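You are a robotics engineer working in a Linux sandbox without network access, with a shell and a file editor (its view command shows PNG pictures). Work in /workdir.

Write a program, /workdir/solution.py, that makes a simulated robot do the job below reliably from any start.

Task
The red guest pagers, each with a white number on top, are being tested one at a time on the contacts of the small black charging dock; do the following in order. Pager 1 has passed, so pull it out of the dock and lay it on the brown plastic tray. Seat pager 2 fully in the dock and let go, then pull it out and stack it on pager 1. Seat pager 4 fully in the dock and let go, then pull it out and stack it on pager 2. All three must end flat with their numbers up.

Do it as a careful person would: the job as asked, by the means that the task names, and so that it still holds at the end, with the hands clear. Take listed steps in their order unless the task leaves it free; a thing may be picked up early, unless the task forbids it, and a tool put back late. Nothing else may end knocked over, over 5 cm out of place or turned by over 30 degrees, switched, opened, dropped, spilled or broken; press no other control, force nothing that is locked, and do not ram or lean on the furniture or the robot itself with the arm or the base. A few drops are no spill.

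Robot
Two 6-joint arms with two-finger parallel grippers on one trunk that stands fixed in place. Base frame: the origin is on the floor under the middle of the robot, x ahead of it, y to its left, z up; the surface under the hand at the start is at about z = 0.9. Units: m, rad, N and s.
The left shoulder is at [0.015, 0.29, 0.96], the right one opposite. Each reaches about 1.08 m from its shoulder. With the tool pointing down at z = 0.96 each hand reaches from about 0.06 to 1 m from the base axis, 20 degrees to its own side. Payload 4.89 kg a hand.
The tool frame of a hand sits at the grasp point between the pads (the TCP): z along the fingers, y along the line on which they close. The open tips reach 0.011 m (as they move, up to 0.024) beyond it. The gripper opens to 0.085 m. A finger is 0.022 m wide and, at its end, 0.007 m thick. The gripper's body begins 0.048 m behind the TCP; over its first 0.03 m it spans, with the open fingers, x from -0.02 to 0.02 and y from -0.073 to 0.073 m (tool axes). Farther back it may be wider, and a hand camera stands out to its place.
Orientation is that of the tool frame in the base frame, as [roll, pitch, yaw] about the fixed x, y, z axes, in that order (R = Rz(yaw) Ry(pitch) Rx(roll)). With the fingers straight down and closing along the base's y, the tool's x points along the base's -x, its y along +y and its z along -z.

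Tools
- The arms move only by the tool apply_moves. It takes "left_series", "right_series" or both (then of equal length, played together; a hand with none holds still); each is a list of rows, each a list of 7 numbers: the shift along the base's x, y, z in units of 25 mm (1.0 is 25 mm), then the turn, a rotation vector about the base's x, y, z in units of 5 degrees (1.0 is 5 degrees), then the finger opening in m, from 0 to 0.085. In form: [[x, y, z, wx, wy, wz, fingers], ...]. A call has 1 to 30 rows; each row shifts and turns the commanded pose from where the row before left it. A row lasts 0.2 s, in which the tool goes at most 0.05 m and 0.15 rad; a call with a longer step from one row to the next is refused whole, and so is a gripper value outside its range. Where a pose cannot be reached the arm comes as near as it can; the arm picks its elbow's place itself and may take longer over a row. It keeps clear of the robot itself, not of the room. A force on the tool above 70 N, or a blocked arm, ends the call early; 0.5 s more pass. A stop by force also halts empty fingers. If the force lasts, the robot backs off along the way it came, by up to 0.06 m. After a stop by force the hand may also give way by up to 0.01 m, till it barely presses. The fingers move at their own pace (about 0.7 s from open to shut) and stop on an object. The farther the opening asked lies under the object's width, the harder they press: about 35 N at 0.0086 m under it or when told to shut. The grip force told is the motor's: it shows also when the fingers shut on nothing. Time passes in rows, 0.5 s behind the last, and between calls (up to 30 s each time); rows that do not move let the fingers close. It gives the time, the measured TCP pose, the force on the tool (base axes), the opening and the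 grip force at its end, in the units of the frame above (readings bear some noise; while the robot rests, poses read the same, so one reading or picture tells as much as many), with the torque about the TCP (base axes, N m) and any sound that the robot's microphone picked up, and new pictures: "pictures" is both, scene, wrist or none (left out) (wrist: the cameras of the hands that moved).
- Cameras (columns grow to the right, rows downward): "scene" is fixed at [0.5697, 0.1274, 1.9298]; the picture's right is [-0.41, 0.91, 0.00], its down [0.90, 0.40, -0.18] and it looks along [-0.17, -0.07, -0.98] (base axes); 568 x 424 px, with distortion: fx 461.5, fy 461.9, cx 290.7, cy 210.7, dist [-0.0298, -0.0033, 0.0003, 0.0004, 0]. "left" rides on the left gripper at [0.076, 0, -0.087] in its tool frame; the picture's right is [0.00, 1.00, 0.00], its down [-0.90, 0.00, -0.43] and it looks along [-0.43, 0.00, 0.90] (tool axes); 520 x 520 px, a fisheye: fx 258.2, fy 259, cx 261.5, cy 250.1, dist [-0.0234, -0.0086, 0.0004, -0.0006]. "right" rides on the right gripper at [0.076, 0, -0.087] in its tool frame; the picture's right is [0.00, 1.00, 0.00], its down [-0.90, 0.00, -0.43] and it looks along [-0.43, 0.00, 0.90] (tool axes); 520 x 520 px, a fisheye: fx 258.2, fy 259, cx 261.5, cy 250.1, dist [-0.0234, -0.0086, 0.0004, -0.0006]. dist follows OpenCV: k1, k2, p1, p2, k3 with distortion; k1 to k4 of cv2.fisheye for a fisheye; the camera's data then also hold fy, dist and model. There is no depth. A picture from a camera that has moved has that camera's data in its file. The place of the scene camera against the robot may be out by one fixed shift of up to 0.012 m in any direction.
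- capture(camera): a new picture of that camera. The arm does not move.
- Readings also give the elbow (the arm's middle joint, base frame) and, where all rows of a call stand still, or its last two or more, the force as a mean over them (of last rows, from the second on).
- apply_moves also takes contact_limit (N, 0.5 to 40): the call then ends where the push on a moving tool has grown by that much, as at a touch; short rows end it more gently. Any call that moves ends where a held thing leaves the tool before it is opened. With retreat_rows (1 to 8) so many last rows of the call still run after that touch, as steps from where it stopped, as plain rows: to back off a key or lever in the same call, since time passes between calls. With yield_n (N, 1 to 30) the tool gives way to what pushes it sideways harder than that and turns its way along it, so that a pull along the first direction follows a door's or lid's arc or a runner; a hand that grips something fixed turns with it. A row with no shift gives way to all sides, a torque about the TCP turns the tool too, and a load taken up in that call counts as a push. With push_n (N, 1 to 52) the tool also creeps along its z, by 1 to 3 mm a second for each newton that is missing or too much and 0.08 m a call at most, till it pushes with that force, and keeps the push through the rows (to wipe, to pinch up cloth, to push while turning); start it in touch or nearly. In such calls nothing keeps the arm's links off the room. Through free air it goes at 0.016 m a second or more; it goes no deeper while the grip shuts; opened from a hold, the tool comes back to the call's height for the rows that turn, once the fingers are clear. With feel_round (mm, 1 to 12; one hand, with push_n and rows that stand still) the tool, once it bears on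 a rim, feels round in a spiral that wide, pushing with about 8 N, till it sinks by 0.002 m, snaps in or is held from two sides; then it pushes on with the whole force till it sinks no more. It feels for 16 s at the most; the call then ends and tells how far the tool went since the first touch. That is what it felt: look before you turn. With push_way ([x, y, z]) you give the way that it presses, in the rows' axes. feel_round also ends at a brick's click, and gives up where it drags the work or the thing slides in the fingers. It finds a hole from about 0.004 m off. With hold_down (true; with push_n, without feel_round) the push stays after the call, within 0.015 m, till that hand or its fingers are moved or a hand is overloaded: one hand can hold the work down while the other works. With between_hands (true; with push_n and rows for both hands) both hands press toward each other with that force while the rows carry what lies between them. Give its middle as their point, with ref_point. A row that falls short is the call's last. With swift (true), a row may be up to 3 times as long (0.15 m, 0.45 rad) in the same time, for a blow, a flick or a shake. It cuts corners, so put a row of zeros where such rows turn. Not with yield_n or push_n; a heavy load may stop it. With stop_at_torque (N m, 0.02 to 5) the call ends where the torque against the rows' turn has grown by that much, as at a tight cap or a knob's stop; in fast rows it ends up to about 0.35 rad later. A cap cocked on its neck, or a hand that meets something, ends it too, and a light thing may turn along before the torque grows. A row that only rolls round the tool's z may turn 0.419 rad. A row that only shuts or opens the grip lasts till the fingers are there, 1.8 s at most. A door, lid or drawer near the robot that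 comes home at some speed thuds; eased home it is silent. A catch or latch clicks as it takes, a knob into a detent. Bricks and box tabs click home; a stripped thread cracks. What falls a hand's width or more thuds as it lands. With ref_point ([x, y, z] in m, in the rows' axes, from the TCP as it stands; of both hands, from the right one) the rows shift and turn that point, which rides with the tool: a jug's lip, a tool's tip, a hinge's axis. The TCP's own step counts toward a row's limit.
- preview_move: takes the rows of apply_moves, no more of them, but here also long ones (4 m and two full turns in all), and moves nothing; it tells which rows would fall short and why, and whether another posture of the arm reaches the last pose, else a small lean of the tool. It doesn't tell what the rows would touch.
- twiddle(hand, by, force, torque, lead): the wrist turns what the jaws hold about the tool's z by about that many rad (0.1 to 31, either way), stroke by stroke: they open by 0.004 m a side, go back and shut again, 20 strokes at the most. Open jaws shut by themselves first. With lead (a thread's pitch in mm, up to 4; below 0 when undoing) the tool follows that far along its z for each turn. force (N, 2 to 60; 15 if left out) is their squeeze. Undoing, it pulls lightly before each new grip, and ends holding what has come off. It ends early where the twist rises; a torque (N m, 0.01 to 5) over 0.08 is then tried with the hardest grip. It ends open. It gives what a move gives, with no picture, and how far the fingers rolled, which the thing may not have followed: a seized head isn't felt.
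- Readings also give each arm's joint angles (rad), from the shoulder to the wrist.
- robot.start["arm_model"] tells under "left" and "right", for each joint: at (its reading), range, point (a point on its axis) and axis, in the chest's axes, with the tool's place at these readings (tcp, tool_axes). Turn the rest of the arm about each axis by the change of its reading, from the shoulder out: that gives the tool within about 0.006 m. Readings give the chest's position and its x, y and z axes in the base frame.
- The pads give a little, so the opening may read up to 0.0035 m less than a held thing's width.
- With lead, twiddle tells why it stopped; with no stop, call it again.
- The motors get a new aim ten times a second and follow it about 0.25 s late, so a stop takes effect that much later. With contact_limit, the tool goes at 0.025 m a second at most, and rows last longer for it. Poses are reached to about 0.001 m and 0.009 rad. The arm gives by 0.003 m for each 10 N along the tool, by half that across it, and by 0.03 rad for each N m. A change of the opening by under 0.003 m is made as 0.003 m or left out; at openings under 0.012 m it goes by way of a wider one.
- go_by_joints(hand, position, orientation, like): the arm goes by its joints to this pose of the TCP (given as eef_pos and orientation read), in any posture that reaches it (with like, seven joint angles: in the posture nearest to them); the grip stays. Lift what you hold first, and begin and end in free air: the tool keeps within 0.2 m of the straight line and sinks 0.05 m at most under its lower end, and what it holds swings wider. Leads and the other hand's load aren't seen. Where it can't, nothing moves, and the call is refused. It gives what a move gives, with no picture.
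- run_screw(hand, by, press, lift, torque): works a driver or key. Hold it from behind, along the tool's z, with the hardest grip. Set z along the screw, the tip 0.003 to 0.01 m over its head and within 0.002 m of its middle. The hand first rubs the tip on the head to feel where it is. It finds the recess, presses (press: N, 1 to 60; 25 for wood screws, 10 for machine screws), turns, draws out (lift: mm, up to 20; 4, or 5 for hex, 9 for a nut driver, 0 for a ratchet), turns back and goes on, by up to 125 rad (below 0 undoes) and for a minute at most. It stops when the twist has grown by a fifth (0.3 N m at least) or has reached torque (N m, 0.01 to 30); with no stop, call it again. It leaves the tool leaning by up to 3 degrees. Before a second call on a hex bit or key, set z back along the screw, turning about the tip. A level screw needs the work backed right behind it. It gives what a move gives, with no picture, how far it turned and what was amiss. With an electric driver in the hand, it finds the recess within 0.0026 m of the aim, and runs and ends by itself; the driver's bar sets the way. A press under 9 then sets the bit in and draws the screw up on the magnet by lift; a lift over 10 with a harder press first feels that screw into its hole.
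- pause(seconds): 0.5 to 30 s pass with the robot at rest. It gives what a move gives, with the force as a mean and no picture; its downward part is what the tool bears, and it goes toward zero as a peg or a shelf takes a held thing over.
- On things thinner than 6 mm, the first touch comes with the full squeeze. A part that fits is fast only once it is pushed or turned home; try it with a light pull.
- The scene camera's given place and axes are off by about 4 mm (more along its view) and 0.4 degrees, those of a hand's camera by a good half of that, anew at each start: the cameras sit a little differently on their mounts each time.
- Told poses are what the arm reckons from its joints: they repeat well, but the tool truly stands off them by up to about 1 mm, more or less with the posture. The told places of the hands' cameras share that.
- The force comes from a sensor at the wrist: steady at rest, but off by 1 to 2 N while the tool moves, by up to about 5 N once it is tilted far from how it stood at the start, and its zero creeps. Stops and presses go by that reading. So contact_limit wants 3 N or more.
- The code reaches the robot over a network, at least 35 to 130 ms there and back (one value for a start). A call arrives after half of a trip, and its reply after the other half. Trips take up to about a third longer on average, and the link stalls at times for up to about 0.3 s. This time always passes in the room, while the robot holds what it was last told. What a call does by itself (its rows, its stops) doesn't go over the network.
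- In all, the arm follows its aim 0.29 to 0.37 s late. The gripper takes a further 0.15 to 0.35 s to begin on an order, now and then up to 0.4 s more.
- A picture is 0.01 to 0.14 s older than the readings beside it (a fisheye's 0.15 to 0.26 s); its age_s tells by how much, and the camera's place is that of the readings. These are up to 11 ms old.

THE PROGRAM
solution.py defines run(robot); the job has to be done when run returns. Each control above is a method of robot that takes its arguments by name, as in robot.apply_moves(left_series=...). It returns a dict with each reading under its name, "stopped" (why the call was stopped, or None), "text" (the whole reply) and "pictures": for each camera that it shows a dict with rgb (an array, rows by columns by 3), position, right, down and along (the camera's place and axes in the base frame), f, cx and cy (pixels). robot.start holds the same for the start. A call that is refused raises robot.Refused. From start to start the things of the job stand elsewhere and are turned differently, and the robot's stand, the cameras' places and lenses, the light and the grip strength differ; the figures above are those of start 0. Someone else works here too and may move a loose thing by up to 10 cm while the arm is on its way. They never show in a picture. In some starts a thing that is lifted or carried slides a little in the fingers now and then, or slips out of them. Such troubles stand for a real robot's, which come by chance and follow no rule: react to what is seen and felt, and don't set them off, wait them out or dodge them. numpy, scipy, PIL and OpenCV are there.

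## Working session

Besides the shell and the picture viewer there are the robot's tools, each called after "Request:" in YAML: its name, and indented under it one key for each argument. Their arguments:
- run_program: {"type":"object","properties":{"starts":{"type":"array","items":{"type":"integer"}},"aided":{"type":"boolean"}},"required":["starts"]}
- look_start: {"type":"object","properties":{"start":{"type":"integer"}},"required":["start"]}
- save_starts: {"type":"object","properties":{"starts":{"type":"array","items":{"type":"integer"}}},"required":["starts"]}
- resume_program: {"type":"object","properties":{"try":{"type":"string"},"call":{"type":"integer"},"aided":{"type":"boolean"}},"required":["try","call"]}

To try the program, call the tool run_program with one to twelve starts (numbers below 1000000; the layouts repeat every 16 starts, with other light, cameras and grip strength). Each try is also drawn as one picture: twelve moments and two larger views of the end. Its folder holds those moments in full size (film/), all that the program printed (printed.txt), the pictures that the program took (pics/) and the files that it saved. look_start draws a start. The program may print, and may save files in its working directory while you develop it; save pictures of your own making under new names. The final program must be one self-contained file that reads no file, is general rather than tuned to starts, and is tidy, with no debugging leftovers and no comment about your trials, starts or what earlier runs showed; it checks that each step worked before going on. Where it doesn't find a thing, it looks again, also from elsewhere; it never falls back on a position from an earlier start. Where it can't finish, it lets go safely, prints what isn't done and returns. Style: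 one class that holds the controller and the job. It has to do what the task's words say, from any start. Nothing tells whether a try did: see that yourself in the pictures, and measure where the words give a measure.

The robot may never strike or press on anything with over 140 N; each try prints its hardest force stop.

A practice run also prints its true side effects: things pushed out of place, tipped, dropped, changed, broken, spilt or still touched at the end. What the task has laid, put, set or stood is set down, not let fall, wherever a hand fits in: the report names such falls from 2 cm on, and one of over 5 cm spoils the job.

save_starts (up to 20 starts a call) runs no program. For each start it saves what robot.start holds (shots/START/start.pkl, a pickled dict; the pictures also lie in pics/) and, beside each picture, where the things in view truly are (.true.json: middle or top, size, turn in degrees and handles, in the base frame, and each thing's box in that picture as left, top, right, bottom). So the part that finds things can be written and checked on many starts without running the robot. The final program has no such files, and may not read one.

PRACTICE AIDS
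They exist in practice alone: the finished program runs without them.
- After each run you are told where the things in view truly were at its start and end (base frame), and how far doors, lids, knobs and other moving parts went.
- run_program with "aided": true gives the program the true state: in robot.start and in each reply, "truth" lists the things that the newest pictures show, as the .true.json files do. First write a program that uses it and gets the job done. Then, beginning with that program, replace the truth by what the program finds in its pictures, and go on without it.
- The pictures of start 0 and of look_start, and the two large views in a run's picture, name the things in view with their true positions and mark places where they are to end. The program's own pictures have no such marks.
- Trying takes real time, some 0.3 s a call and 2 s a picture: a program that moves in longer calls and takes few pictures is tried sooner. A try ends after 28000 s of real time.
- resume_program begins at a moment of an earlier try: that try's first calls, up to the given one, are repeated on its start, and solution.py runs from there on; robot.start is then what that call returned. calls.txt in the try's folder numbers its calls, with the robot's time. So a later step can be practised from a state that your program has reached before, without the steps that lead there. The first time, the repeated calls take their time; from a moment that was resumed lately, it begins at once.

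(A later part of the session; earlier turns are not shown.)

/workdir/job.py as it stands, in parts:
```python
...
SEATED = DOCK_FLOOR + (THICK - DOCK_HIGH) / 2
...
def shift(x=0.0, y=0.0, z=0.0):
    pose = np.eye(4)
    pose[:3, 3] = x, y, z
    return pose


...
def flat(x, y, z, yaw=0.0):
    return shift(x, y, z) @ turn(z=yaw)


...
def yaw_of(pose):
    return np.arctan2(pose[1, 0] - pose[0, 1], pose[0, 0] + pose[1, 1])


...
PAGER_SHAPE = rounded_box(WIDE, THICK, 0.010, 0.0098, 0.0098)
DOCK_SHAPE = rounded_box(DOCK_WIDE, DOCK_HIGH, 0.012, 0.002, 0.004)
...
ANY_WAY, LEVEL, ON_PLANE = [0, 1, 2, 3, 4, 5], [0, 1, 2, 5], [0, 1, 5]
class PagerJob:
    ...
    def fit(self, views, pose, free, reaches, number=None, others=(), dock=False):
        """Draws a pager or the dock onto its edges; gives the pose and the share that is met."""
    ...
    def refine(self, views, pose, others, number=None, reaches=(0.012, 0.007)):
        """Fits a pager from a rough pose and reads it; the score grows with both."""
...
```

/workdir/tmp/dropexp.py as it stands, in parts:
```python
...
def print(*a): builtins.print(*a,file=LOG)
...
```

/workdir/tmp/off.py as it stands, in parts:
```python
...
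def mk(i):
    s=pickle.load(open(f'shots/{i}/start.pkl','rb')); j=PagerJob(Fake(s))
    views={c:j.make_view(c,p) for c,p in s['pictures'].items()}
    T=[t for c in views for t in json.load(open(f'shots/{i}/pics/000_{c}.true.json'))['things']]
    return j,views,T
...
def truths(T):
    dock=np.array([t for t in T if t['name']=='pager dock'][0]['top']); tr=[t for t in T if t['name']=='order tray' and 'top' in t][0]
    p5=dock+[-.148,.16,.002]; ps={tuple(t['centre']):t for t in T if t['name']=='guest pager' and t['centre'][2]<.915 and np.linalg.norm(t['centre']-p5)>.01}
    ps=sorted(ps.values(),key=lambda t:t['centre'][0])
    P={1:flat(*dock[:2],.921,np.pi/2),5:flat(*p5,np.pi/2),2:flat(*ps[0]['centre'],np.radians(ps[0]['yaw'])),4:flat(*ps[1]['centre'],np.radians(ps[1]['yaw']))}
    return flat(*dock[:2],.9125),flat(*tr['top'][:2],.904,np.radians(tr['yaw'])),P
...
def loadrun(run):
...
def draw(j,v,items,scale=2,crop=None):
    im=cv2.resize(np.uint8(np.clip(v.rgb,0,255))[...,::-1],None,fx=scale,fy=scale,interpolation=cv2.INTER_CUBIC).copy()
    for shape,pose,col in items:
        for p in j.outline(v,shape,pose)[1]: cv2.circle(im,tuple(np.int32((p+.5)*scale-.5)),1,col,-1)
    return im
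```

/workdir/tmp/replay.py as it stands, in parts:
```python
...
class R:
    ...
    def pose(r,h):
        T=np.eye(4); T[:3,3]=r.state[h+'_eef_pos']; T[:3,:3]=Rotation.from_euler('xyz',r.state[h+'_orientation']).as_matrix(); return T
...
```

```bash
cd /workdir && sed -n 980,1460p job.py
```

```text
            hand, tool = self.viewpoint(near, views)
            if hand is None:
                break
            self.use(hand)
            self.travel(tool)
            views.append(self.look())
            result = self.recognise(views[-3:], near, wanted)
            if len(views) > 1 and (result is None or result.score < READ):
                alone = self.recognise(views[-1:], near, wanted)
                if result is None or (alone and alone.score >= READ):
                    result = alone
            if result is None:
                patches = self.red_patches(views[-1], self.other_pagers(wanted))
                if all(beside(patch, near) > 0.06 for patch in patches):
                    break
                continue
            lies_as_before = expected is not None and apart(result.pose, expected) < 0.008 \
                and tilt_of(expected) < 0.1 < result.pose[2, 2]
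            if lies_as_before and not result.number and result.score > 0.7:
                result.number, result.score = wanted, READ
                result.pose = turned_like(result.pose, expected)
            if best is None or result.score > best.score - 0.25:
                best, near = result, result.pose
            if best.score >= READ and (tilt_of(near) < 1e-3 or len(views) > 1):
                break
        self.patches = [pose for pose in self.patches if beside(pose, near) > 0.05]
        seen_face = max((facing(best.pose, view.eye) for view in views), key=abs) if best else 0
        if best and (best.number or (best.score > FITTED and abs(seen_face) > 0.45)):
            bare_face_seen = not best.number and seen_face > 0
            self.pagers[wanted] = best.pose @ turn(x=np.pi * bare_face_seen)
            self.read_close.add(wanted)
        elif wanted in self.pagers and not (wanted in self.set_down and self.lying_on(wanted)):
            del self.pagers[wanted]
            self.read_close.discard(wanted)
        if wanted not in self.pagers and views:
            for patch in self.red_patches(views[-1], self.other_pagers(wanted) + self.patches):
                if 0.05 < beside(patch, near) < 0.25:
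                    self.patches.insert(0, patch)
        return wanted in self.pagers

    def lying_on(self, number):
        """The pagers that lie on this one or lean on it."""
        pager = self.pagers[number]
        return [other for other, pose in self.pagers.items()
                if number in self.read_close and other != self.held
                and beside(pose, pager) < WIDE and pose[2, 3] > pager[2, 3] + 0.006]

    def find(self, number):
        """Fixes a pager's pose: where it was last, at other red patches, then after a new survey."""
        if number in self.pagers and self.examine(self.pagers[number], number):
            return
        surveys = self.survey()
        while True:
            for _ in range(6):
                near = self.pagers.get(number, self.patches[0] if self.patches else None)
                if near is not None and self.examine(near, number):
                    return
            found = next(surveys, None)
            if found is None:
                raise RuntimeError(f"pager {number} is nowhere to be seen")
            self.pagers = {n: pose for n, pose in self.pagers.items() if n in self.set_down}
            self.read_close &= self.set_down
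            self.note(found)

    # ---- Choosing grasps and places

    @staticmethod
    def grasp_pose(quarter, lean, depth, along):
        """The tool in a pager's frame, its lowest fingertip corner that deep below the nearer face."""
        face = np.sign(np.cos(lean))
        tip = TIP_SHUT * abs(np.cos(lean)) + FINGER * abs(np.sin(lean))
        return quarter @ shift(along, 0, face * (THICK / 2 - depth + tip)) @ turn(y=np.pi + lean)

    def best_goal(self, hand, grasp, goals, terrain):
        """The cheapest of the goals (cost, pager's pose) for a pager held like this."""
        best = (np.inf, None)
        for cost, goal in sorted(goals, key=lambda goal: goal[0]):
            if cost >= best[0]:
                break
            tool = goal @ grasp
            cost += self.pose_cost(hand, tool, terrain) + awkwardness(tool)
            if cost < best[0]:
                cost += self.pose_cost(hand, shift(z=HOVER) @ tool, terrain)
                best = min(best, (cost, goal), key=lambda option: option[0])
        return best

    def plan(self, number, goals, leans):
        """The cheapest hand and grasp for taking a pager to one of the goals."""
        pager, terrain = self.pagers[number], self.terrain(number)
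        at_dock = min(apart(pose, self.dock) for pose in (pager, goals[0][1])) < 0.04
        options = []
        for hand, quarter, lean, along in product(HANDS, QUARTERS, np.radians(leans), OFF_CENTRE):
            for depth in (SHALLOW,) if at_dock and len(leans) < 9 else (DEEP, SHALLOW):
                grasp = self.grasp_pose(quarter, lean, depth, along)
                tool = pager @ grasp
                if tool[2, 2] > -0.5 or place(np.linalg.inv(grasp), PAGER_POINTS)[:, 2].min() < PALM:
                    continue
                room = sum(self.pose_cost(hand, tool @ shift(z=-back), terrain) for back in (0, HOVER))
                slant = 20 * abs(np.sin(lean))
                frailty = 250 * abs(along) + slant + (2 + slant) * (depth == SHALLOW)
                misses = sum(apart(tool, miss) < 0.015 and angle_between(tool, miss) < 0.4
                             for miss in self.missed)
                cost = room + frailty + awkwardness(tool) + 6 * misses + 4 * (hand != self.hand)
                options.append((cost, hand, grasp))
        best = SimpleNamespace(cost=np.inf, hand=self.hand, grasp=None)
        for cost, hand, grasp in sorted(options, key=lambda option: option[0]):
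            if cost >= best.cost:
                break
            cost += self.best_goal(hand, grasp, goals, terrain)[0]
            if cost < best.cost:
                best = SimpleNamespace(cost=cost, hand=hand, grasp=grasp)
        return best

    def dock_goals(self):
        return [(0, self.dock @ shift(z=SEATED) @ quarter) for quarter in QUARTERS]

    def tray_goals(self):
        """Places on the tray, the middle first, and those at which one hand reaches a full stack."""
        goals = []
        over_dock = pointing_down(*self.dock[:2, 3], self.level + 0.075)
        for u, v in product(np.arange(-3, 4) * 0.02, np.arange(-1, 2) * 0.015):
            pose = self.tray @ shift(u, v, THICK / 2)
            top = pointing_down(*pose[:2, 3], pose[2, 3] + len(TO_TEST) * THICK + 2 * HOVER)
            spare = max(min(self.reach(hand, tool)[0] for tool in (top, over_dock)) for hand in HANDS)
            if all(beside(pose, other) > 0.1 for other in self.other_pagers(PASSED)):
                cost = 90 * abs(u) + 180 * abs(v) + 400 * np.clip(0.012 - spare, 0, 0.03)
                goals += [(cost, pose @ quarter) for quarter in QUARTERS]
        return goals

    def stack_goals(self, below):
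        return [(0, self.pagers[below] @ shift(z=THICK) @ quarter) for quarter in QUARTERS]

    def spare_goals(self, number):
        """Free places that both hands reach, with the pager a quarter turn nearer to number up."""
        pager = self.pagers[number]
        room = distance_transform_edt(np.maximum(*self.terrain(number)) < self.level + 0.003) * CELL
        room = np.minimum(room, 0.04 + distance_transform_edt(self.counter) * CELL)
        spots = sorted((15 * np.linalg.norm(spot - pager[:2, 3]) + 200 * max(0, 0.1 - r), *spot)
                       for spot, r in zip(GRID[::6, ::6].reshape(-1, 2), room[::6, ::6].ravel())
                       if r > 0.06 and self.both_reach(pointing_down(*spot, self.level + 0.1)))[:3]
        stages = [[shift(z=THICK / 2)], [shift(z=WIDE / 2) @ turn(x=np.pi / 2) @ q for q in QUARTERS],
                  [shift(z=THICK / 2) @ turn(x=np.pi)]]
        stage = int(pager[2, 2] < 0.5) + int(pager[2, 2] < -0.5)
        rests = [(0, rest) for rest in stages[max(0, stage - 1)]]
        if stage and all(np.linalg.norm(spot[1:] - pager[:2, 3]) > 0.07 for spot in spots):
            rests += [(24, rest) for rest in stages[stage]]
        goals = [(cost + extra, flat(x, y, self.level, yaw) @ rest) for cost, x, y in spots
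                 for yaw in np.radians(np.arange(0, 360, 30)) for extra, rest in rests]
        return [(cost + 4 * max(0, goal[0, 2]), goal) for cost, goal in goals]

    # ---- Taking and putting

    def check_grasp(self, view):
        """Measures how the pager sits in the fingers; False if it isn't seen there."""
        expected = view.tool @ np.linalg.inv(self.grasp)
        others = [pose for pose in self.other_pagers(self.held) if apart(pose, expected) < 0.2]
        axis, results = view.tool[:3, 1], []
        for slide, pitch in SLIDES:
            seed = nudged(expected, (0, 0, -slide), pitch * axis)
            number, turned, _ = self.read_number([view], seed)
            reaches = (0.004,) if number else (0.008, 0.006)
            results.append(self.refine([view], turned, others, number, reaches))
            if results[-1].score > (1.6 if results[-1].number else 0.9):
                break
        best = max(results, key=lambda result: result.score)
        if best.score < FITTED or best.number not in (None, self.held) \
                or apart(best.pose, expected) > 0.03:
            return False
        pose = turned_like(best.pose, expected)
        pitch = Rotation.from_matrix(pose[:3, :3] @ expected[:3, :3].T).as_rotvec() @ axis
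        pitch *= abs(pitch) > np.radians(4)
        pose[:3, :3] = (turn(*pitch * axis) @ expected)[:3, :3]
        self.grasp = np.linalg.inv(pose) @ view.tool
        return True

    def still_there(self, number):
        """Looks whether a pager lies as it did, and updates its pose."""
        pager, view = self.pagers[number], self.look()
        if tilt_of(pager) > 1e-3:
            seen, share = self.fit([view], pager, ON_PLANE, (0.004, 0.002, 0.0015),
                                   others=self.other_pagers(number))
            if share > 0.45 and apart(seen, pager) < 0.004:
                return True
        result = self.recognise([view], pager, number)
        if result is None:
            return False
        if result.score < (READ if result.number else 0.75):
            return True
        seen = turned_like(result.pose, pager)
        moved = apart(seen, pager) > 0.008 or angle_between(seen, pager) > 0.15
        if moved or max(tilt_of(pager), tilt_of(seen)) < 1e-3:
            self.pagers[number] = seen
        return not moved

    def take(self, number, grasp):
        """Grips a pager and lifts it; False if it has moved or isn't held afterwards."""
        pager = self.pagers[number]
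        self.missed.append(pager @ grasp)
        if not self.travel(pager @ grasp @ shift(z=-HOVER)):
            return False
        if not self.still_there(number):
            return False
        pager = self.pagers[number]
        tool = pager @ grasp
        self.move([tool @ shift(z=-0.014), tool], step=0.005, touch=5)
        if apart(self.tool(), tool) < 0.004:
            self.set_fingers(SHUT)
            if self.holds():
                self.held, self.grasp = number, grasp
                self.set_down.discard(number)
                if self.check_grasp(self.look()) and apart(self.grasp, grasp) < 0.008:
                    self.missed = []
                    foot = place(pager, PAGER_POINTS)[:, 2].min()
                    lift = max(self.room_to_slide(), self.level + DOCK_HIGH + CLEAR - foot)
                    self.move([shift(z=lift) @ tool], step=0.01)
                    return self.still_held()
        self.let_go()
        return False

    def still_held(self):
        """Keeps track of the held pager; if it has fallen, clears the hand and forgets how it lies."""
        pager = self.pagers[self.held] = self.tool() @ np.linalg.inv(self.grasp)
        if self.holds():
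            return True
        print(f"Pager {self.held} slipped out of the fingers.")
        under = self.terrain()[0][self.cells(place(pager, PAGER_POINTS))].max()
        self.pagers[self.held] = flat(*pager[:2, 3], under + THICK / 2, yaw_of(pager))
        self.read_close.discard(self.held)
        self.held = None
        self.back_off(0.03)
        self.set_fingers(OPEN)
        return False

    def let_go(self):
        self.held = None
        self.set_fingers(OPEN)
        self.back_off(0.045)

    def carry(self, goal):
        """Carries the held pager to a pose of its own; False if it fell or didn't get there."""
        self.travel(goal @ self.grasp)
        return self.still_held() and apart(self.pagers[self.held], goal) < 0.006

    def put(self, goal, rim=0.0):
        """Lowers the held pager onto its goal by touch and lets go; False if it doesn't get there."""
        over = rim + self.room_to_slide()
        for _ in range(3):
            if not self.carry(shift(z=over) @ goal):
                return False
            grasp = self.grasp
            self.check_grasp(self.look())
            if self.reach(self.hand, shift(z=over) @ goal @ self.grasp)[0] < 0.002:
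                self.grasp = grasp
            tool = goal @ self.grasp
            self.move([shift(z=over - 0.002) @ tool], step=0.01)
            for force in (5, 9):
                if self.holds():
                    self.move([shift(z=-0.01) @ tool], step=0.004, touch=force)
                if self.tool()[2, 3] < tool[2, 3] + 0.004:
                    break
            if not self.still_held():
                return False
            touched = bool(self.reading["stopped"])
            if touched and self.tool()[2, 3] < tool[2, 3] + 0.006:
                self.pagers[self.held] = goal
                self.set_down.add(self.held)
                self.let_go()
                return True
            self.move([shift(z=over) @ tool], step=0.01)
            if not touched:
                break
        if self.held is not None:
            self.still_held()
        return False

    def put_aside(self):
        """Lays the held pager on a free place, or else lowers it where it is."""
        number = self.held
        goal = self.best_goal(self.hand, self.grasp, self.spare_goals(number), self.terrain())[1]
        if goal is None or not self.put(goal):
            if self.held is not None:
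                self.move([shift(z=-0.15) @ self.aim[self.hand]], step=0.005, touch=5)
                if self.still_held():
                    self.let_go()
        self.set_down.discard(number)
        self.read_close.discard(number)

    def fetch(self, number, goals):
        """Takes a pager such that it can go to a goal, or else lays it aside for another try."""
        leans = (0, -5, 5, -10, 10)
        if number in self.pagers and self.pagers[number][2, 2] > 0.9 and goals():
            self.use(self.plan(number, goals(), leans).hand)
        self.find(number)
        if not goals():
            return False
        plan = self.plan(number, goals(), leans)
        if plan.cost > 30:
            spare = self.spare_goals(number)
            detour = self.plan(number, spare, range(-180, 180, 10)) if spare else None
            if detour and detour.cost + 12 < plan.cost:
                self.use(detour.hand)
                if self.take(number, detour.grasp):
                    self.put_aside()
                return False
        if plan.grasp is None:
            raise RuntimeError(f"no hand can take pager {number} where it has to go")
        self.use(plan.hand)
        return self.take(number, plan.grasp)

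    def deliver(self, goals, rim=0.0):
        pager = self.pagers[self.held]
        goals = [(cost + 3 * angle_between(goal, pager), goal) for cost, goal in goals]
        goal = self.best_goal(self.hand, self.grasp, goals, self.terrain())[1]
        return goal is not None and self.put(goal, rim)

    def halt_before(self, goals):
        """Carries the pager to beside a goal and checks the grasp; gives the view there, or None."""
        terrain, options = self.terrain(), []
        for cost, goal in goals:
            tool = goal @ self.grasp
            ahead = tool[:3, 0] * [1, 1, 0] / np.linalg.norm(tool[:2, 0])
            halt = shift(*-0.09 * ahead) @ goal
            halt[2, 3] = self.level + DOCK_HIGH + CLEAR + THICK / 2
            cost += self.best_goal(self.hand, self.grasp, [(0, goal)], terrain)[0] \
                + self.pose_cost(self.hand, halt @ self.grasp, terrain) \
                + 12 * apart(halt, self.pagers[self.held]) + 15 * (halt[0, 3] < goal[0, 3] - 0.04)
            options.append((cost, halt))
        cost, halt = min(options, key=lambda option: option[0], default=(np.inf, None))
        if cost == np.inf or not self.carry(halt):
            return None
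        view = self.look()
        self.check_grasp(view)
        return view

    # ---- The job

    def is_seated(self, number):
        """Looks whether the pager lies flat on the dock's floor, and whether the lamp agrees."""
        seated = self.dock_goals()[0][1]
        tool = pointing_down(*seated[:2, 3], seated[2, 3] + 0.0215 + HOVER, yaw_of(self.dock))
        if angle_between(self.aim[self.hand], tool) > 0.3:
            self.travel(tool)
        self.robot.pause(seconds=1.0)
        view = self.look()
        result = self.recognise([view], self.pagers[number], number)
        if result is None:
            return False
        self.pagers[number] = result.pose
        if self.lamp_works:
            return self.lamp_lit(view, self.dock) and apart(result.pose, seated) < 0.009
        return abs(result.pose[2, 3] - seated[2, 3]) < 0.003 and apart(result.pose, seated) < 0.007

    def seat(self, number):
        for _ in range(14):
            if self.fetch(number, self.dock_goals):
                if self.deliver(self.dock_goals(), DOCK_HIGH - DOCK_FLOOR) and self.is_seated(number):
                    return
                if self.held is not None:
                    self.put_aside()
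        raise RuntimeError(f"pager {number} doesn't go into the dock")

    def in_place(self, number, below):
        """Whether a pager was set down, number up, on the tray or squarely on the one below."""
        pager = self.pagers.get(number)
        if pager is None or number not in self.set_down or tilt_of(pager) > 0.1:
            return False
        if below is None:
            height = pager[2, 3] - self.tray[2, 3]
            return self.on_tray(pager, -0.004) and abs(height - THICK / 2) < 0.005
        way = (pager - self.pagers[below])[:3, 3]
        return np.linalg.norm(way[:2]) < 0.009 and abs(way[2] - THICK) < 0.005

    def look_at_tray(self, view):
        return self.find_tray([view, self.look("scene")])

    def lay_on_tray(self):
        for _ in range(3):
            tray = self.tray
            view = self.halt_before(self.tray_goals())
            if view is None or not self.look_at_tray(view):
                return False
            if apart(tray, self.tray) < 0.03:
                laid = self.deliver(self.tray_goals(), TRAY_HIGH - TRAY_FLOOR)
                return laid and self.look_at_tray(self.look())
        return False

    def lay_on_stack(self, lower):
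        """Looks at the stack's top from beside it, then lays the held pager on it."""
        below = lower[-1]
        for _ in range(3):
            top = self.pagers[below]
            view = self.halt_before(self.stack_goals(below))
            result = view and self.recognise([view], top, below)
            if result is None or result.score < FITTED:
                return False
            self.pagers[below] = result.pose
            moved = apart(result.pose, top) > 0.012
            if moved:
                self.look_at_tray(view)
            if self.next_move(lower):
                return False
            if not moved:
                return self.deliver(self.stack_goals(below))
        return False

    def next_move(self, numbers):
        """The next pager to move for this stack and the pagers to go under it (None: it goes aside)."""
        for k, number in enumerate(numbers):
            below = numbers[k - 1] if k else None
            if self.in_place(number, below):
                continue
            for later in (n for n in numbers[:k:-1] if n in self.pagers):
                pose = self.pagers[later]
                on_it = number in self.pagers and later in self.lying_on(number)
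                in_the_way = beside(pose, self.pagers[below]) < 0.085 if k else self.on_tray(pose, -0.03)
                if on_it or in_the_way:
                    return later, None
            return number, numbers[:k]
        return None

    def stack(self, numbers):
        """Builds or mends the stack of these pagers, the first on the tray."""
        for _ in range(24):
            move = self.next_move(numbers)
            if move is None:
                return
            number, lower = move

            def goals():
                if self.next_move(numbers) != move:
                    return []
                if lower is None:
                    return self.spare_goals(number)
                return self.stack_goals(lower[-1]) if lower else self.tray_goals()

            if not self.fetch(number, goals):
                continue
            if lower is None:
                self.put_aside()
                continue
            laid = self.lay_on_stack(lower) if lower else self.lay_on_tray()
            if laid:
                self.find(number)
            elif self.held is not None:
                self.put_aside()
                if lower:
                    self.find(lower[-1])
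                self.look_at_tray(self.look())
        raise RuntimeError(f"pager {numbers[-1]} doesn't stay in its place on the tray")

    def withdraw(self):
        """Sets down what is still held and takes the hand clear."""
        try:
            if self.held is not None:
                self.put_aside()
            if self.hand:
                self.park(self.hand)
        except Exception as trouble:
            print(f"The hand could not be taken clear: {trouble}.")

    def run(self):
        stacked = [PASSED]
        steps = [(f"lay pager {PASSED} on the tray", self.stack, list(stacked))]
        for number in TO_TEST:
            stacked.append(number)
            steps += [(f"seat pager {number} in the dock", self.seat, number),
                      (f"stack pager {number} on pager {stacked[-2]}", self.stack, list(stacked))]
        try:
            self.first_look()
            while steps:
                text, action, argument = steps[0]
                action(argument)
                print(f"Done: {text}.")
                steps.pop(0)
        except Exception as trouble:
            print(f"Stopped: {trouble}. Not done: {'; '.join(step[0] for step in steps)}.")
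        self.withdraw()


def run(robot):
    PagerJob(robot).run()
```

```bash
cd /workdir && cat tmp/debug.py; cat tmp/off.py; cat tmp/dev.sh; cat tmp/lg.sh; cat tmp/ed.py; timeout 500 python tmp/replay.py 017_start110 2>&1 | tail -5; head -c 6000 tmp/replay/log.txt
```

```text
# ======== debug suffix (dev only)
import pickle, time, traceback, copy
LOG = open('log.txt', 'w')
DEPTH = [0]
def log(*a):
    print('  ' * DEPTH[0] + ' '.join(str(x) for x in a), file=LOG, flush=True)
def fmt(x):
    if isinstance(x, np.ndarray) and x.shape == (4, 4):
        if x[2, 2] < -0.3:
            s = np.degrees(swing_and_yaw(x))
            return 'T(%.4f %.4f %.4f y%.0f l%.0f)' % (*x[:3, 3], s[2], np.hypot(s[0], s[1]))
        return 'P(%.4f %.4f %.4f y%.1f t%.1f)' % (*x[:3, 3], np.degrees(yaw_of(x)), np.degrees(tilt_of(x)))
    if isinstance(x, SimpleNamespace):
        if hasattr(x, 'rgb'): return 'view:' + x.camera
        return '{' + ' '.join(f'{k}={fmt(v)}' for k, v in vars(x).items()) + '}'
    if isinstance(x, (list, tuple)):
        return '[' + ', '.join(fmt(v) for v in x[:5]) + (' ..%d' % len(x) if len(x) > 5 else '') + ']'
    if isinstance(x, (float, np.floating)): return '%.3f' % x
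    if isinstance(x, np.ndarray): return str(np.round(x, 3).tolist()) if x.size < 12 else 'arr'
    if callable(x): return 'fn'
    return str(x)
class Proxy:
    def __init__(s, robot):
        s.r = robot; s.start = robot.start; s.Refused = robot.Refused; s.n = 0; s.truth = None; s.t = 0
    def __getattr__(s, name):
        def call(**kw):
            s.n += 1
            r = getattr(s.r, name)(**kw)
            s.t = r.get('t', s.t)
            if name == 'capture':
                s.truth = [t for t in r.get('truth', []) if t['name'] in ('guest pager', 'pager dock', 'order tray')]
                log(f'#{s.n} capture', kw['camera'], [(t['centre'], t['yaw'], t.get('tilt')) for t in s.truth if 'centre' in t and t['name'] == 'guest pager'])
            elif name == 'apply_moves':
                for h in HANDS:
                    if h + '_series' in kw:
                        log(f'#{s.n} t={s.t} {h} rows={len(kw[h + "_series"])} lim={kw.get("contact_limit")} ->', r[h + '_eef_pos'], 'F', r[h + '_ft_force'],
                            'o', r[h + '_opening'], r[h + '_grasp_force'], 'STOP ' + str(r['stopped']) if r['stopped'] else '',
                            [x for x in r['text'].split('\n') if not x.startswith(('t:', 'left', 'right', 'chest'))] or '')
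            return r
        return call
class Debug(PagerJob):
    data = []
    def look(self, camera=None):
        view = super().look(camera)
        self.data.append(dict(call=self.robot.n, cam=view.camera, tool=view.tool, holding=view.holding, truth=self.robot.truth, held=self.held, grasp=self.grasp,
                              mount=dict(self.mount_error), pagers=copy.deepcopy(self.pagers), dock=self.dock, tray=self.tray, hand=self.hand,
                              stack=[f.name for f in traceback.extract_stack()[:-1] if f.name != 'wrapped'][-3:]))
        return view
def wrap(name, enter):
    fn = getattr(Debug, name)
    def wrapped(self, *a, **k):
        t0 = time.process_time()
        if enter:
            log('>', name, *[fmt(x) for x in a if not (isinstance(x, list) and len(x) > 3)]); DEPTH[0] += 1
        try:
            r = fn(self, *a, **k)
        except Exception:
            if name in ('first_look', 'seat', 'stack'): log(traceback.format_exc())
            raise
        finally:
            if enter: DEPTH[0] -= 1
        extra = ''
        if name == 'recognise' and r is not None and self.robot.truth:
            ps = [t for t in self.robot.truth if t['name'] == 'guest pager' and 'centre' in t]
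            if ps:
                t = min(ps, key=lambda t: np.linalg.norm(t['centre'] - r.pose[:3, 3]))
                extra = 'ERR %s yaw %.1f' % (np.round(1000 * (r.pose[:3, 3] - t['centre']), 1), (np.degrees(yaw_of(r.pose)) - t['yaw'] + 45) % 90 - 45)
        if name == 'check_grasp': extra = 'pager in tool ' + fmt(np.linalg.inv(self.grasp)[:3, 3] * 1000) + ' at ' + fmt(self.tool() @ np.linalg.inv(self.grasp))
        if name == 'measure_dock': extra = 'mount %s lamp %s level %.4f' % ((1000 * self.mount_error[self.hand]).round(1), self.lamp_works, self.level)
        if name in ('find_tray',): extra = fmt(self.tray)
        if name == 'first_look': extra = fmt(self.dock) + str({n: fmt(p) for n, p in self.pagers.items()}) + fmt(self.patches)
        if r is not None or extra or not enter:
            log('<', name, fmt(r), extra, '(%.1fs)' % (time.process_time() - t0))
        return r
    setattr(Debug, name, wrapped)
for n_ in 'first_look measure_dock feel_level examine find take put put_aside fetch halt_before is_seated seat lay_on_tray lay_on_stack stack travel park'.split():
    if hasattr(Debug, n_): wrap(n_, True)
for n_ in 'scan find_tray recognise plan check_grasp lamp_lit'.split():
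    if hasattr(Debug, n_): wrap(n_, False)
def run(robot):
    job = Debug(Proxy(robot))
    try:
        MAIN(job)
    except Exception:
        log(traceback.format_exc()); print(traceback.format_exc()[-700:])
    finally:
        pickle.dump(dict(views=job.data, gain=job.gain, seen=job.views_of_voxel, through=job.views_through_voxel, start={k: v for k, v in robot.start.items() if k != 'pictures'}), open('meta.pkl', 'wb'))
        print('time', job.robot.t, 'calls', job.robot.n, 'pics', len(job.data))
def MAIN(job):
    job.run()
import sys; sys.path.insert(0,'.'); sys.path.insert(0,'tmp')
import pickle, json, glob, time, numpy as np, cv2
import job as J
from job import *
class Fake:
    def __init__(s,start): s.start=start
def mk(i):
    s=pickle.load(open(f'shots/{i}/start.pkl','rb')); j=PagerJob(Fake(s))
    views={c:j.make_view(c,p) for c,p in s['pictures'].items()}
    T=[t for c in views for t in json.load(open(f'shots/{i}/pics/000_{c}.true.json'))['things']]
    return j,views,T
def dview(j,d,holding=False):
    h=d['cam']
    if h!='scene':
        j.reading=dict(j.reading); j.reading[h+'_eef_pos']=d['pose'][0]; j.reading[h+'_orientation']=Rotation.from_matrix(d['pose'][1]).as_euler('xyz'); j.hand=h
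    v=j.make_view(h,d['pic']); v.holding=holding; return v
def truths(T):
    dock=np.array([t for t in T if t['name']=='pager dock'][0]['top']); tr=[t for t in T if t['name']=='order tray' and 'top' in t][0]
    p5=dock+[-.148,.16,.002]; ps={tuple(t['centre']):t for t in T if t['name']=='guest pager' and t['centre'][2]<.915 and np.linalg.norm(t['centre']-p5)>.01}
    ps=sorted(ps.values(),key=lambda t:t['centre'][0])
    P={1:flat(*dock[:2],.921,np.pi/2),5:flat(*p5,np.pi/2),2:flat(*ps[0]['centre'],np.radians(ps[0]['yaw'])),4:flat(*ps[1]['centre'],np.radians(ps[1]['yaw']))}
    return flat(*dock[:2],.9125),flat(*tr['top'][:2],.904,np.radians(tr['yaw'])),P
def loadpic(run,call,cam):
    p=json.load(open(f'{run}/pics/{call:03d}_{cam}.json')); p['rgb']=cv2.imread(f'{run}/pics/{call:03d}_{cam}.png')[...,::-1].copy(); return p
def loadrun(run):
    run=run if '/' in run else 'runs/'+run
    m=pickle.load(open(f'{run}/meta.pkl','rb')); s=dict(m['start']); s['pictures']={c:loadpic(run,0,c) for c in ('left','right','scene')}
    j=PagerJob(Fake(s)); j.gain=m['gain']; j.views_of_voxel=m['seen']; j.views_through_voxel=m['through']; j.counter=np.ones(GRID.shape[:2],bool)
    M={d['call']:d for d in m['views']}
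    ids=[int(f.split('/')[-1].split('_')[0]) for f in glob.glob(f'{run}/pics/*.png')]; ids=sorted(i for i in ids if i)
    for d,i in zip(m['views'],ids): d['id']=i
    def view(call,state=True):
        d=M[call]
        if state: j.mount_error=dict(d['mount']) if 'mount' in d else {h:d['sight'][h]*np.array([-.43,0,.9]) for h in HANDS}; j.pagers=dict(d['pagers']); j.dock=d['dock']; j.tray=d['tray']; j.hand=d['hand']; j.held=d['held']; j.grasp=d['grasp']
        if d['tool'] is not None: j.reading=dict(j.reading); j.reading[d['cam']+'_eef_pos']=d['tool'][:3,3]; j.reading[d['cam']+'_orientation']=Rotation.from_matrix(d['tool'][:3,:3]).as_euler('xyz')
        v=j.make_view(d['cam'],loadpic(run,d['id'],d['cam'])); v.tool=d['tool']; v.holding=d['holding']; return v
    return j,M,view
def draw(j,v,items,scale=2,crop=None):
    im=cv2.resize(np.uint8(np.clip(v.rgb,0,255))[...,::-1],None,fx=scale,fy=scale,interpolation=cv2.INTER_CUBIC).copy()
    for shape,pose,col in items:
        for p in j.outline(v,shape,pose)[1]: cv2.circle(im,tuple(np.int32((p+.5)*scale-.5)),1,col,-1)
    return im
#!/bin/bash
cd /workdir && cat job.py tmp/debug.py $1 > solution.py && python -c "import solution" && echo built
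#!/bin/bash
# condensed log
grep -E '^ *(> (seat|stack|put_aside|park|take|put )|< (plan|recognise|put |take|lamp|measure_dock|is_seated|check_grasp False|travel False|halt_before False|examine False))|STOP|INJECT|Trace|Error' runs/$1/log.txt | grep -v 'STOP stopped in row .*changed by as much' | sed -E 's/^ +//; s/pose=//; s/number=/n/; s/share=/s/; s/score=[0-9.]*//; s/\([0-9.]+s\)//; s/np.float64//g' | cut -c1-${2:-150}
class Ed:
    def __init__(s,f): s.f=f; s.s=open(f).read()
    def rep(s,a,b,n=1):
        assert s.s.count(a)==n,(s.s.count(a),a)
        s.s=s.s.replace(a,b)
    def fn(s,name,text):
        a=s.s.index(f"    def {name}(")
        import re
        m=re.compile(r"\n\n(    (def |@|# ----)|\ndef )").search(s.s,a)
        s.s=s.s[:a]+text.strip('\n')+s.s[m.start():]
    def save(s): open(s.f,'w').write(s.s)
> first_look
  > park left
    #1 t=0.0 left rows=14 lim=None -> [0.3, 0.55, 1.3] F [0.0, 0.0, 0.0] o 0.085 0  ['']
  > park right
    #2 t=0.0 right rows=13 lim=None -> [0.3, -0.55, 1.3] F [0.0, 0.0, 0.0] o 0.085 0  ['']
  #3 capture scene []
  #4 t=0.0 right rows=12 lim=None -> [0.47, -0.18, 1.22] F [0.0, 0.0, 0.0] o 0.085 0  ['']
  #5 t=0.0 right rows=3 lim=None -> [0.47, -0.18, 1.22] F [0.0, 0.0, 0.0] o 0.085 0  ['']
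  PIC 007_right.png off 0.6 mm
  #6 capture right []
  < find_tray True P(0.4300 0.2050 0.9040 y114.0 t0.0) (0.2s)
  < scan [{pose=P(0.6162 0.1256 0.9120 y90.5 t0.0) share=1.000 number=5 match=0.921 dark=0.000}, {pose=P(0.5180 -0.2002 0.9120 y-94.9 t0.0) share=1.000 number=4 match=0.990 dark=0.000}, {pose=P(0.4634 -0.0378 0.9120 y-49.3 t0.0) share=1.000 number=2 match=0.955 dark=0.000}, {pose=P(0.7631 -0.0426 0.9120 y91.6 t0.0) share=0.564 number=None match=0.000 dark=1.000}]  (0.2s)
  > measure_dock
    > travel T(0.7631 -0.0426 0.9850 y90 l0)
      #7 t=0.0 right rows=16 lim=None -> [0.7628, -0.0422, 0.9853] F [0.0, 0.0, 0.0] o 0.085 0  ['']
    < travel True  (0.0s)
    PIC 010_right.png off 1.7 mm
    #8 capture right []
    > travel T(0.7631 -0.0426 0.9850 y0 l0)
      #9 t=0.0 right rows=16 lim=None -> [0.7626, -0.0438, 0.9851] F [0.0, 0.0, 0.0] o 0.085 0  ['']
    < travel True  (0.0s)
    PIC 012_right.png off 0.9 mm
    #10 capture right []
    < lamp_lit False  (0.0s)
    > feel_level P(0.7743 -0.0451 0.9013 y0.1 t0.0)
      #11 t=0.0 right rows=4 lim=None -> [0.7738, -0.0455, 0.9571] F [0.0, 0.0, 0.0] o 0.085 0  ['']
      #12 t=0.0 right rows=11 lim=4 -> [0.7738, -0.0455, 0.936] F [0.0, 0.0, 0.0] o 0.085 0 STOP touch ['']
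      #13 t=0.0 right rows=5 lim=None -> [0.7737, -0.0454, 0.976] F [0.0, 0.0, 0.0] o 0.085 0  ['']
  < measure_dock P(0.7712 -0.0468 0.9125 y0.1 t0.0) mount [ 3.1 -1.7 -6.4] lamp False level 0.9000 (0.2s)
< first_look None P(0.7712 -0.0468 0.9125 y0.1 t0.0){5: 'P(0.6162 0.1256 0.9120 y90.5 t0.0)', 2: 'P(0.4634 -0.0378 0.9120 y-49.3 t0.0)', 4: 'P(0.5180 -0.2002 0.9120 y-94.9 t0.0)', 1: 'P(0.7631 -0.0426 0.9210 y1.6 t0.0)'}[] (0.9s)
> stack [1]
  > fetch 1 fn
    < plan {cost=2.446 hand=right grasp=T(0.0000 0.0000 0.0215 y0 l0)}  (0.0s)
    > find 1
      > examine P(0.7631 -0.0426 0.9210 y1.6 t0.0) 1
        > travel T(0.8081 -0.0414 1.0110 y2 l0)
          #14 t=0.0 right rows=6 lim=None -> [0.8081, -0.0414, 1.011] F [0.0, 0.0, 0.0] o 0.085 0  ['']
        < travel True  (0.0s)
        PIC 019_right.png off 0.5 mm
        #15 capture right []
        < recognise {pose=P(0.7625 -0.0436 0.9288 y90.0 t0.0) number=1 score=1.975}  (0.0s)
      < examine True  (0.1s)
    < plan {cost=2.419 hand=right grasp=T(0.0000 0.0000 0.0215 y-90 l0)}  (0.0s)
    > take 1 T(0.0000 0.0000 0.0215 y-90 l0)
      > travel T(0.7625 -0.0436 0.9823 y0 l0)
        #16 t=0.0 right rows=4 lim=None -> [0.7622, -0.0439, 0.9822] F [0.0, 0.0, 0.0] o 0.085 0  ['']
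      < travel True  (0.0s)
      PIC 021_right.png off 0.6 mm
      #17 capture right []
      < recognise {pose=P(0.7627 -0.0435 0.9275 y89.9 t0.0) number=1 score=1.794}  (0.0s)
      #18 t=0.0 right rows=7 lim=5 -> [0.7628, -0.0433, 0.949] F [0.0, 0.0, 0.0] o 0.085 0  ['']
      #19 t=0.0 right rows=2 lim=None -> [0.7628, -0.0433, 0.949] F [0.0, 0.0, 0.0] o 0.072 25  ['']
      PIC 029_right.png off 82.2 mm
      DIVERGED
```

```bash
cd /workdir && cat > tmp/d110.py <<'EOF'
from off import *
j,M,view=loadrun('017_start110')
_,_,T=mk(110); dock,tray,P=truths(T); print(dock[:3,3])
ims=[]
for c in (8,10):
    v=view(c); j.dock=flat(0.7631,-0.0426,.9125,np.radians(1.6))
    p,s=j.fit([v],shift(z=SEATED)@j.dock,LEVEL,(0.02,0.012,0.007,0.004)); print('pager',p[:3,3],np.degrees(yaw_of(p)),s)
    d,s=j.fit([v],shift(z=-SEATED)@p,LEVEL,(0.006,0.004,0.002,0.0015,0.001),dock=True); print('dock',d[:3,3],s)
    d2,s=j.fit([v],dock,LEVEL,(0.006,0.004,0.002,0.0015,0.001),dock=True); print('dock from truth',d2[:3,3],s)
    r=j.refine([v],shift(z=SEATED)@j.dock,[]); print(r.pose[:3,3],r.number,r.score)
    ims.append(draw(j,v,[(PAGER_SHAPE,p,(0,255,0)),(DOCK_SHAPE,d,(255,0,0)),(DOCK_SHAPE,d2,(0,255,255))])[200:900,170:870])
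cv2.imwrite('tmp/m.png',np.hstack(ims))
EOF
PYTHONPATH=$PYTHONPATH:tmp python tmp/d110.py
```

```text
[ 0.768  -0.04    0.9125]
pager [ 0.76951538 -0.04316144  0.91969888] -0.05064546955910733 0.85
dock [ 0.76947829 -0.04367834  0.91087958] 0.9887640449438202
dock from truth [ 0.76947834 -0.04367809  0.91087915] 0.9887640449438202
[ 0.76776946 -0.04206287  0.91414035] None 0.8416666666666667
pager [ 0.78547772 -0.04684495  0.89709356] 0.32636985526232265 0.6416666666666667
dock [ 0.77432145 -0.04512353  0.90129119] 0.7441860465116279
dock from truth [ 0.76586462 -0.04187422  0.91112105] 0.9887640449438202
[ 0.76855925 -0.04087198  0.92237068] None 0.6333333333333333
```

View /workdir/tmp/m.png

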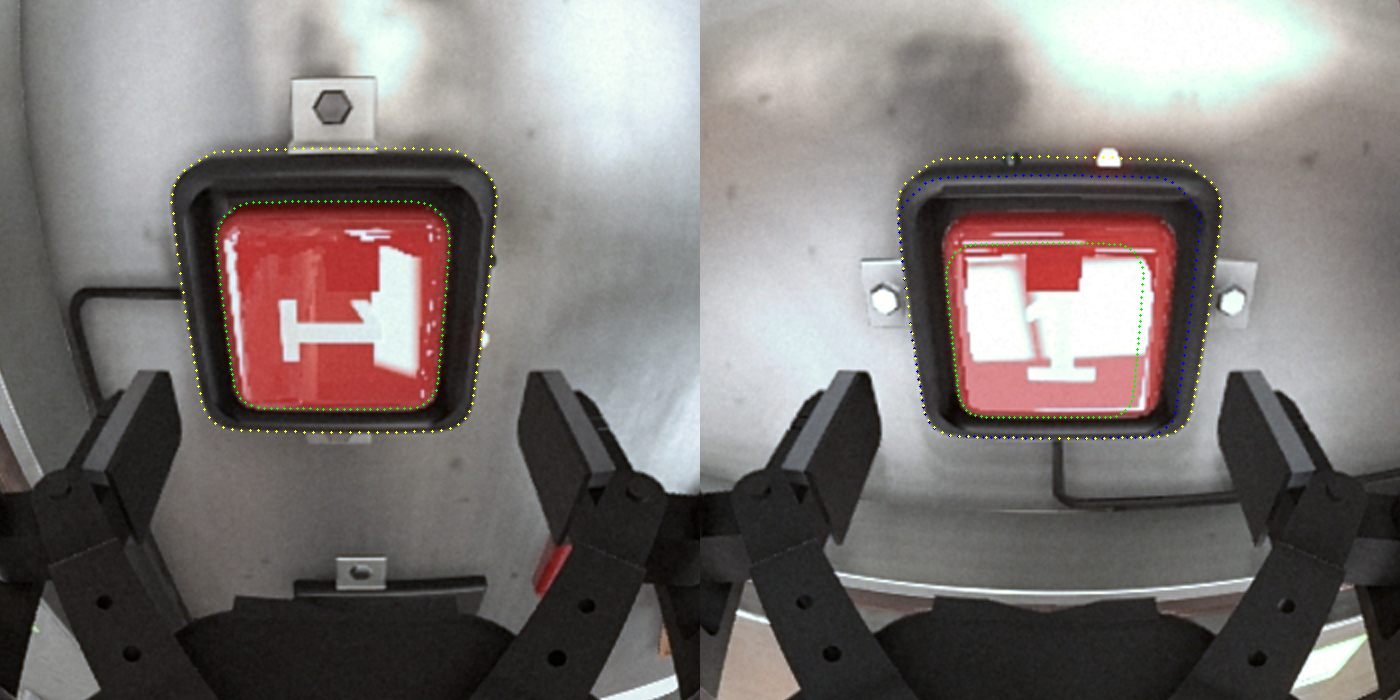

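```bash
cd /workdir
ls runs | tr '\n' ' '; echo; cat tmp/t5.py; ls runs/017_start111; head -20 runs/017_start111/calls.txt | cut -c1-200; ls shots; nproc
```

```text
002_start0 003_start0 004_start0 004_start1 004_start2 004_start3 004_start6 004_start9 005_start1 005_start2 005_start3 005_start6 005_start9 006_start0 006_start9 007_start1 007_start3 007_start8 008_start1 009_start1 009_start3 009_start9 010_start0 010_start15 010_start2 010_start4 010_start5 010_start6 010_start7 010_start8 011_start10 011_start11 011_start12 011_start13 011_start14 011_start7 012_start11 012_start3 012_start5 012_start8 013_start16 013_start19 013_start22 013_start24 013_start25 013_start31 014_start35 014_start40 014_start41 014_start47 014_start56 014_start63 015_start32 015_start39 015_start44 015_start46 015_start51 015_start57 015_start72 015_start79 016_start100 016_start101 016_start102 016_start103 016_start104 016_start105 016_start106 016_start107 017_start108 017_start109 017_start110 017_start111 017_start112 017_start113 017_start114 017_start115 018_start110 018_start111 018_start115 
from off import *
import sys
for i in range(16):
    j,views,T=mk(i); j.dock,j.tray,P=truths(T); j.pagers=dict(P); j.hand='right'; j.mark_out(list(P.values())); j.read_close=set(P)
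    out=[]
    leans=(0,-5,5,-10,10)
    def go(n,goals):
        p=j.plan(n,goals,leans); j.hand=p.hand; j.held=n; c,g=j.best_goal(p.hand,p.grasp,goals,j.terrain()); j.held=None
        j.pagers[n]=g
        out.append('%s%.0f'%(p.hand[0],p.cost))
    go(1,j.tray_goals()); go(2,j.dock_goals()); go(2,j.stack_goals(1)); go(4,j.dock_goals()); go(4,j.stack_goals(2))
    print(i,(np.linalg.inv(j.tray)@j.pagers[1])[:2,3].round(3),out)
calls.txt
film
film.png
pics
printed.txt
solution.py
1 3.7 s apply_moves
2 7.5 s apply_moves
3 7.5 s capture
4 10.7 s apply_moves
5 12.1 s apply_moves
6 12.1 s capture
7 16.5 s apply_moves
8 16.6 s capture
9 20.6 s apply_moves
10 20.7 s capture
11 22.1 s apply_moves
12 25.1 s apply_moves
13 26.8 s apply_moves
14 28.9 s apply_moves
15 28.9 s capture
16 30.6 s apply_moves
17 30.7 s capture
18 32.9 s apply_moves
19 34.7 s apply_moves
20 34.7 s capture
0
1
10
11
110
115
12
13
14
15
2
3
4
5
6
7
8
9
2
```

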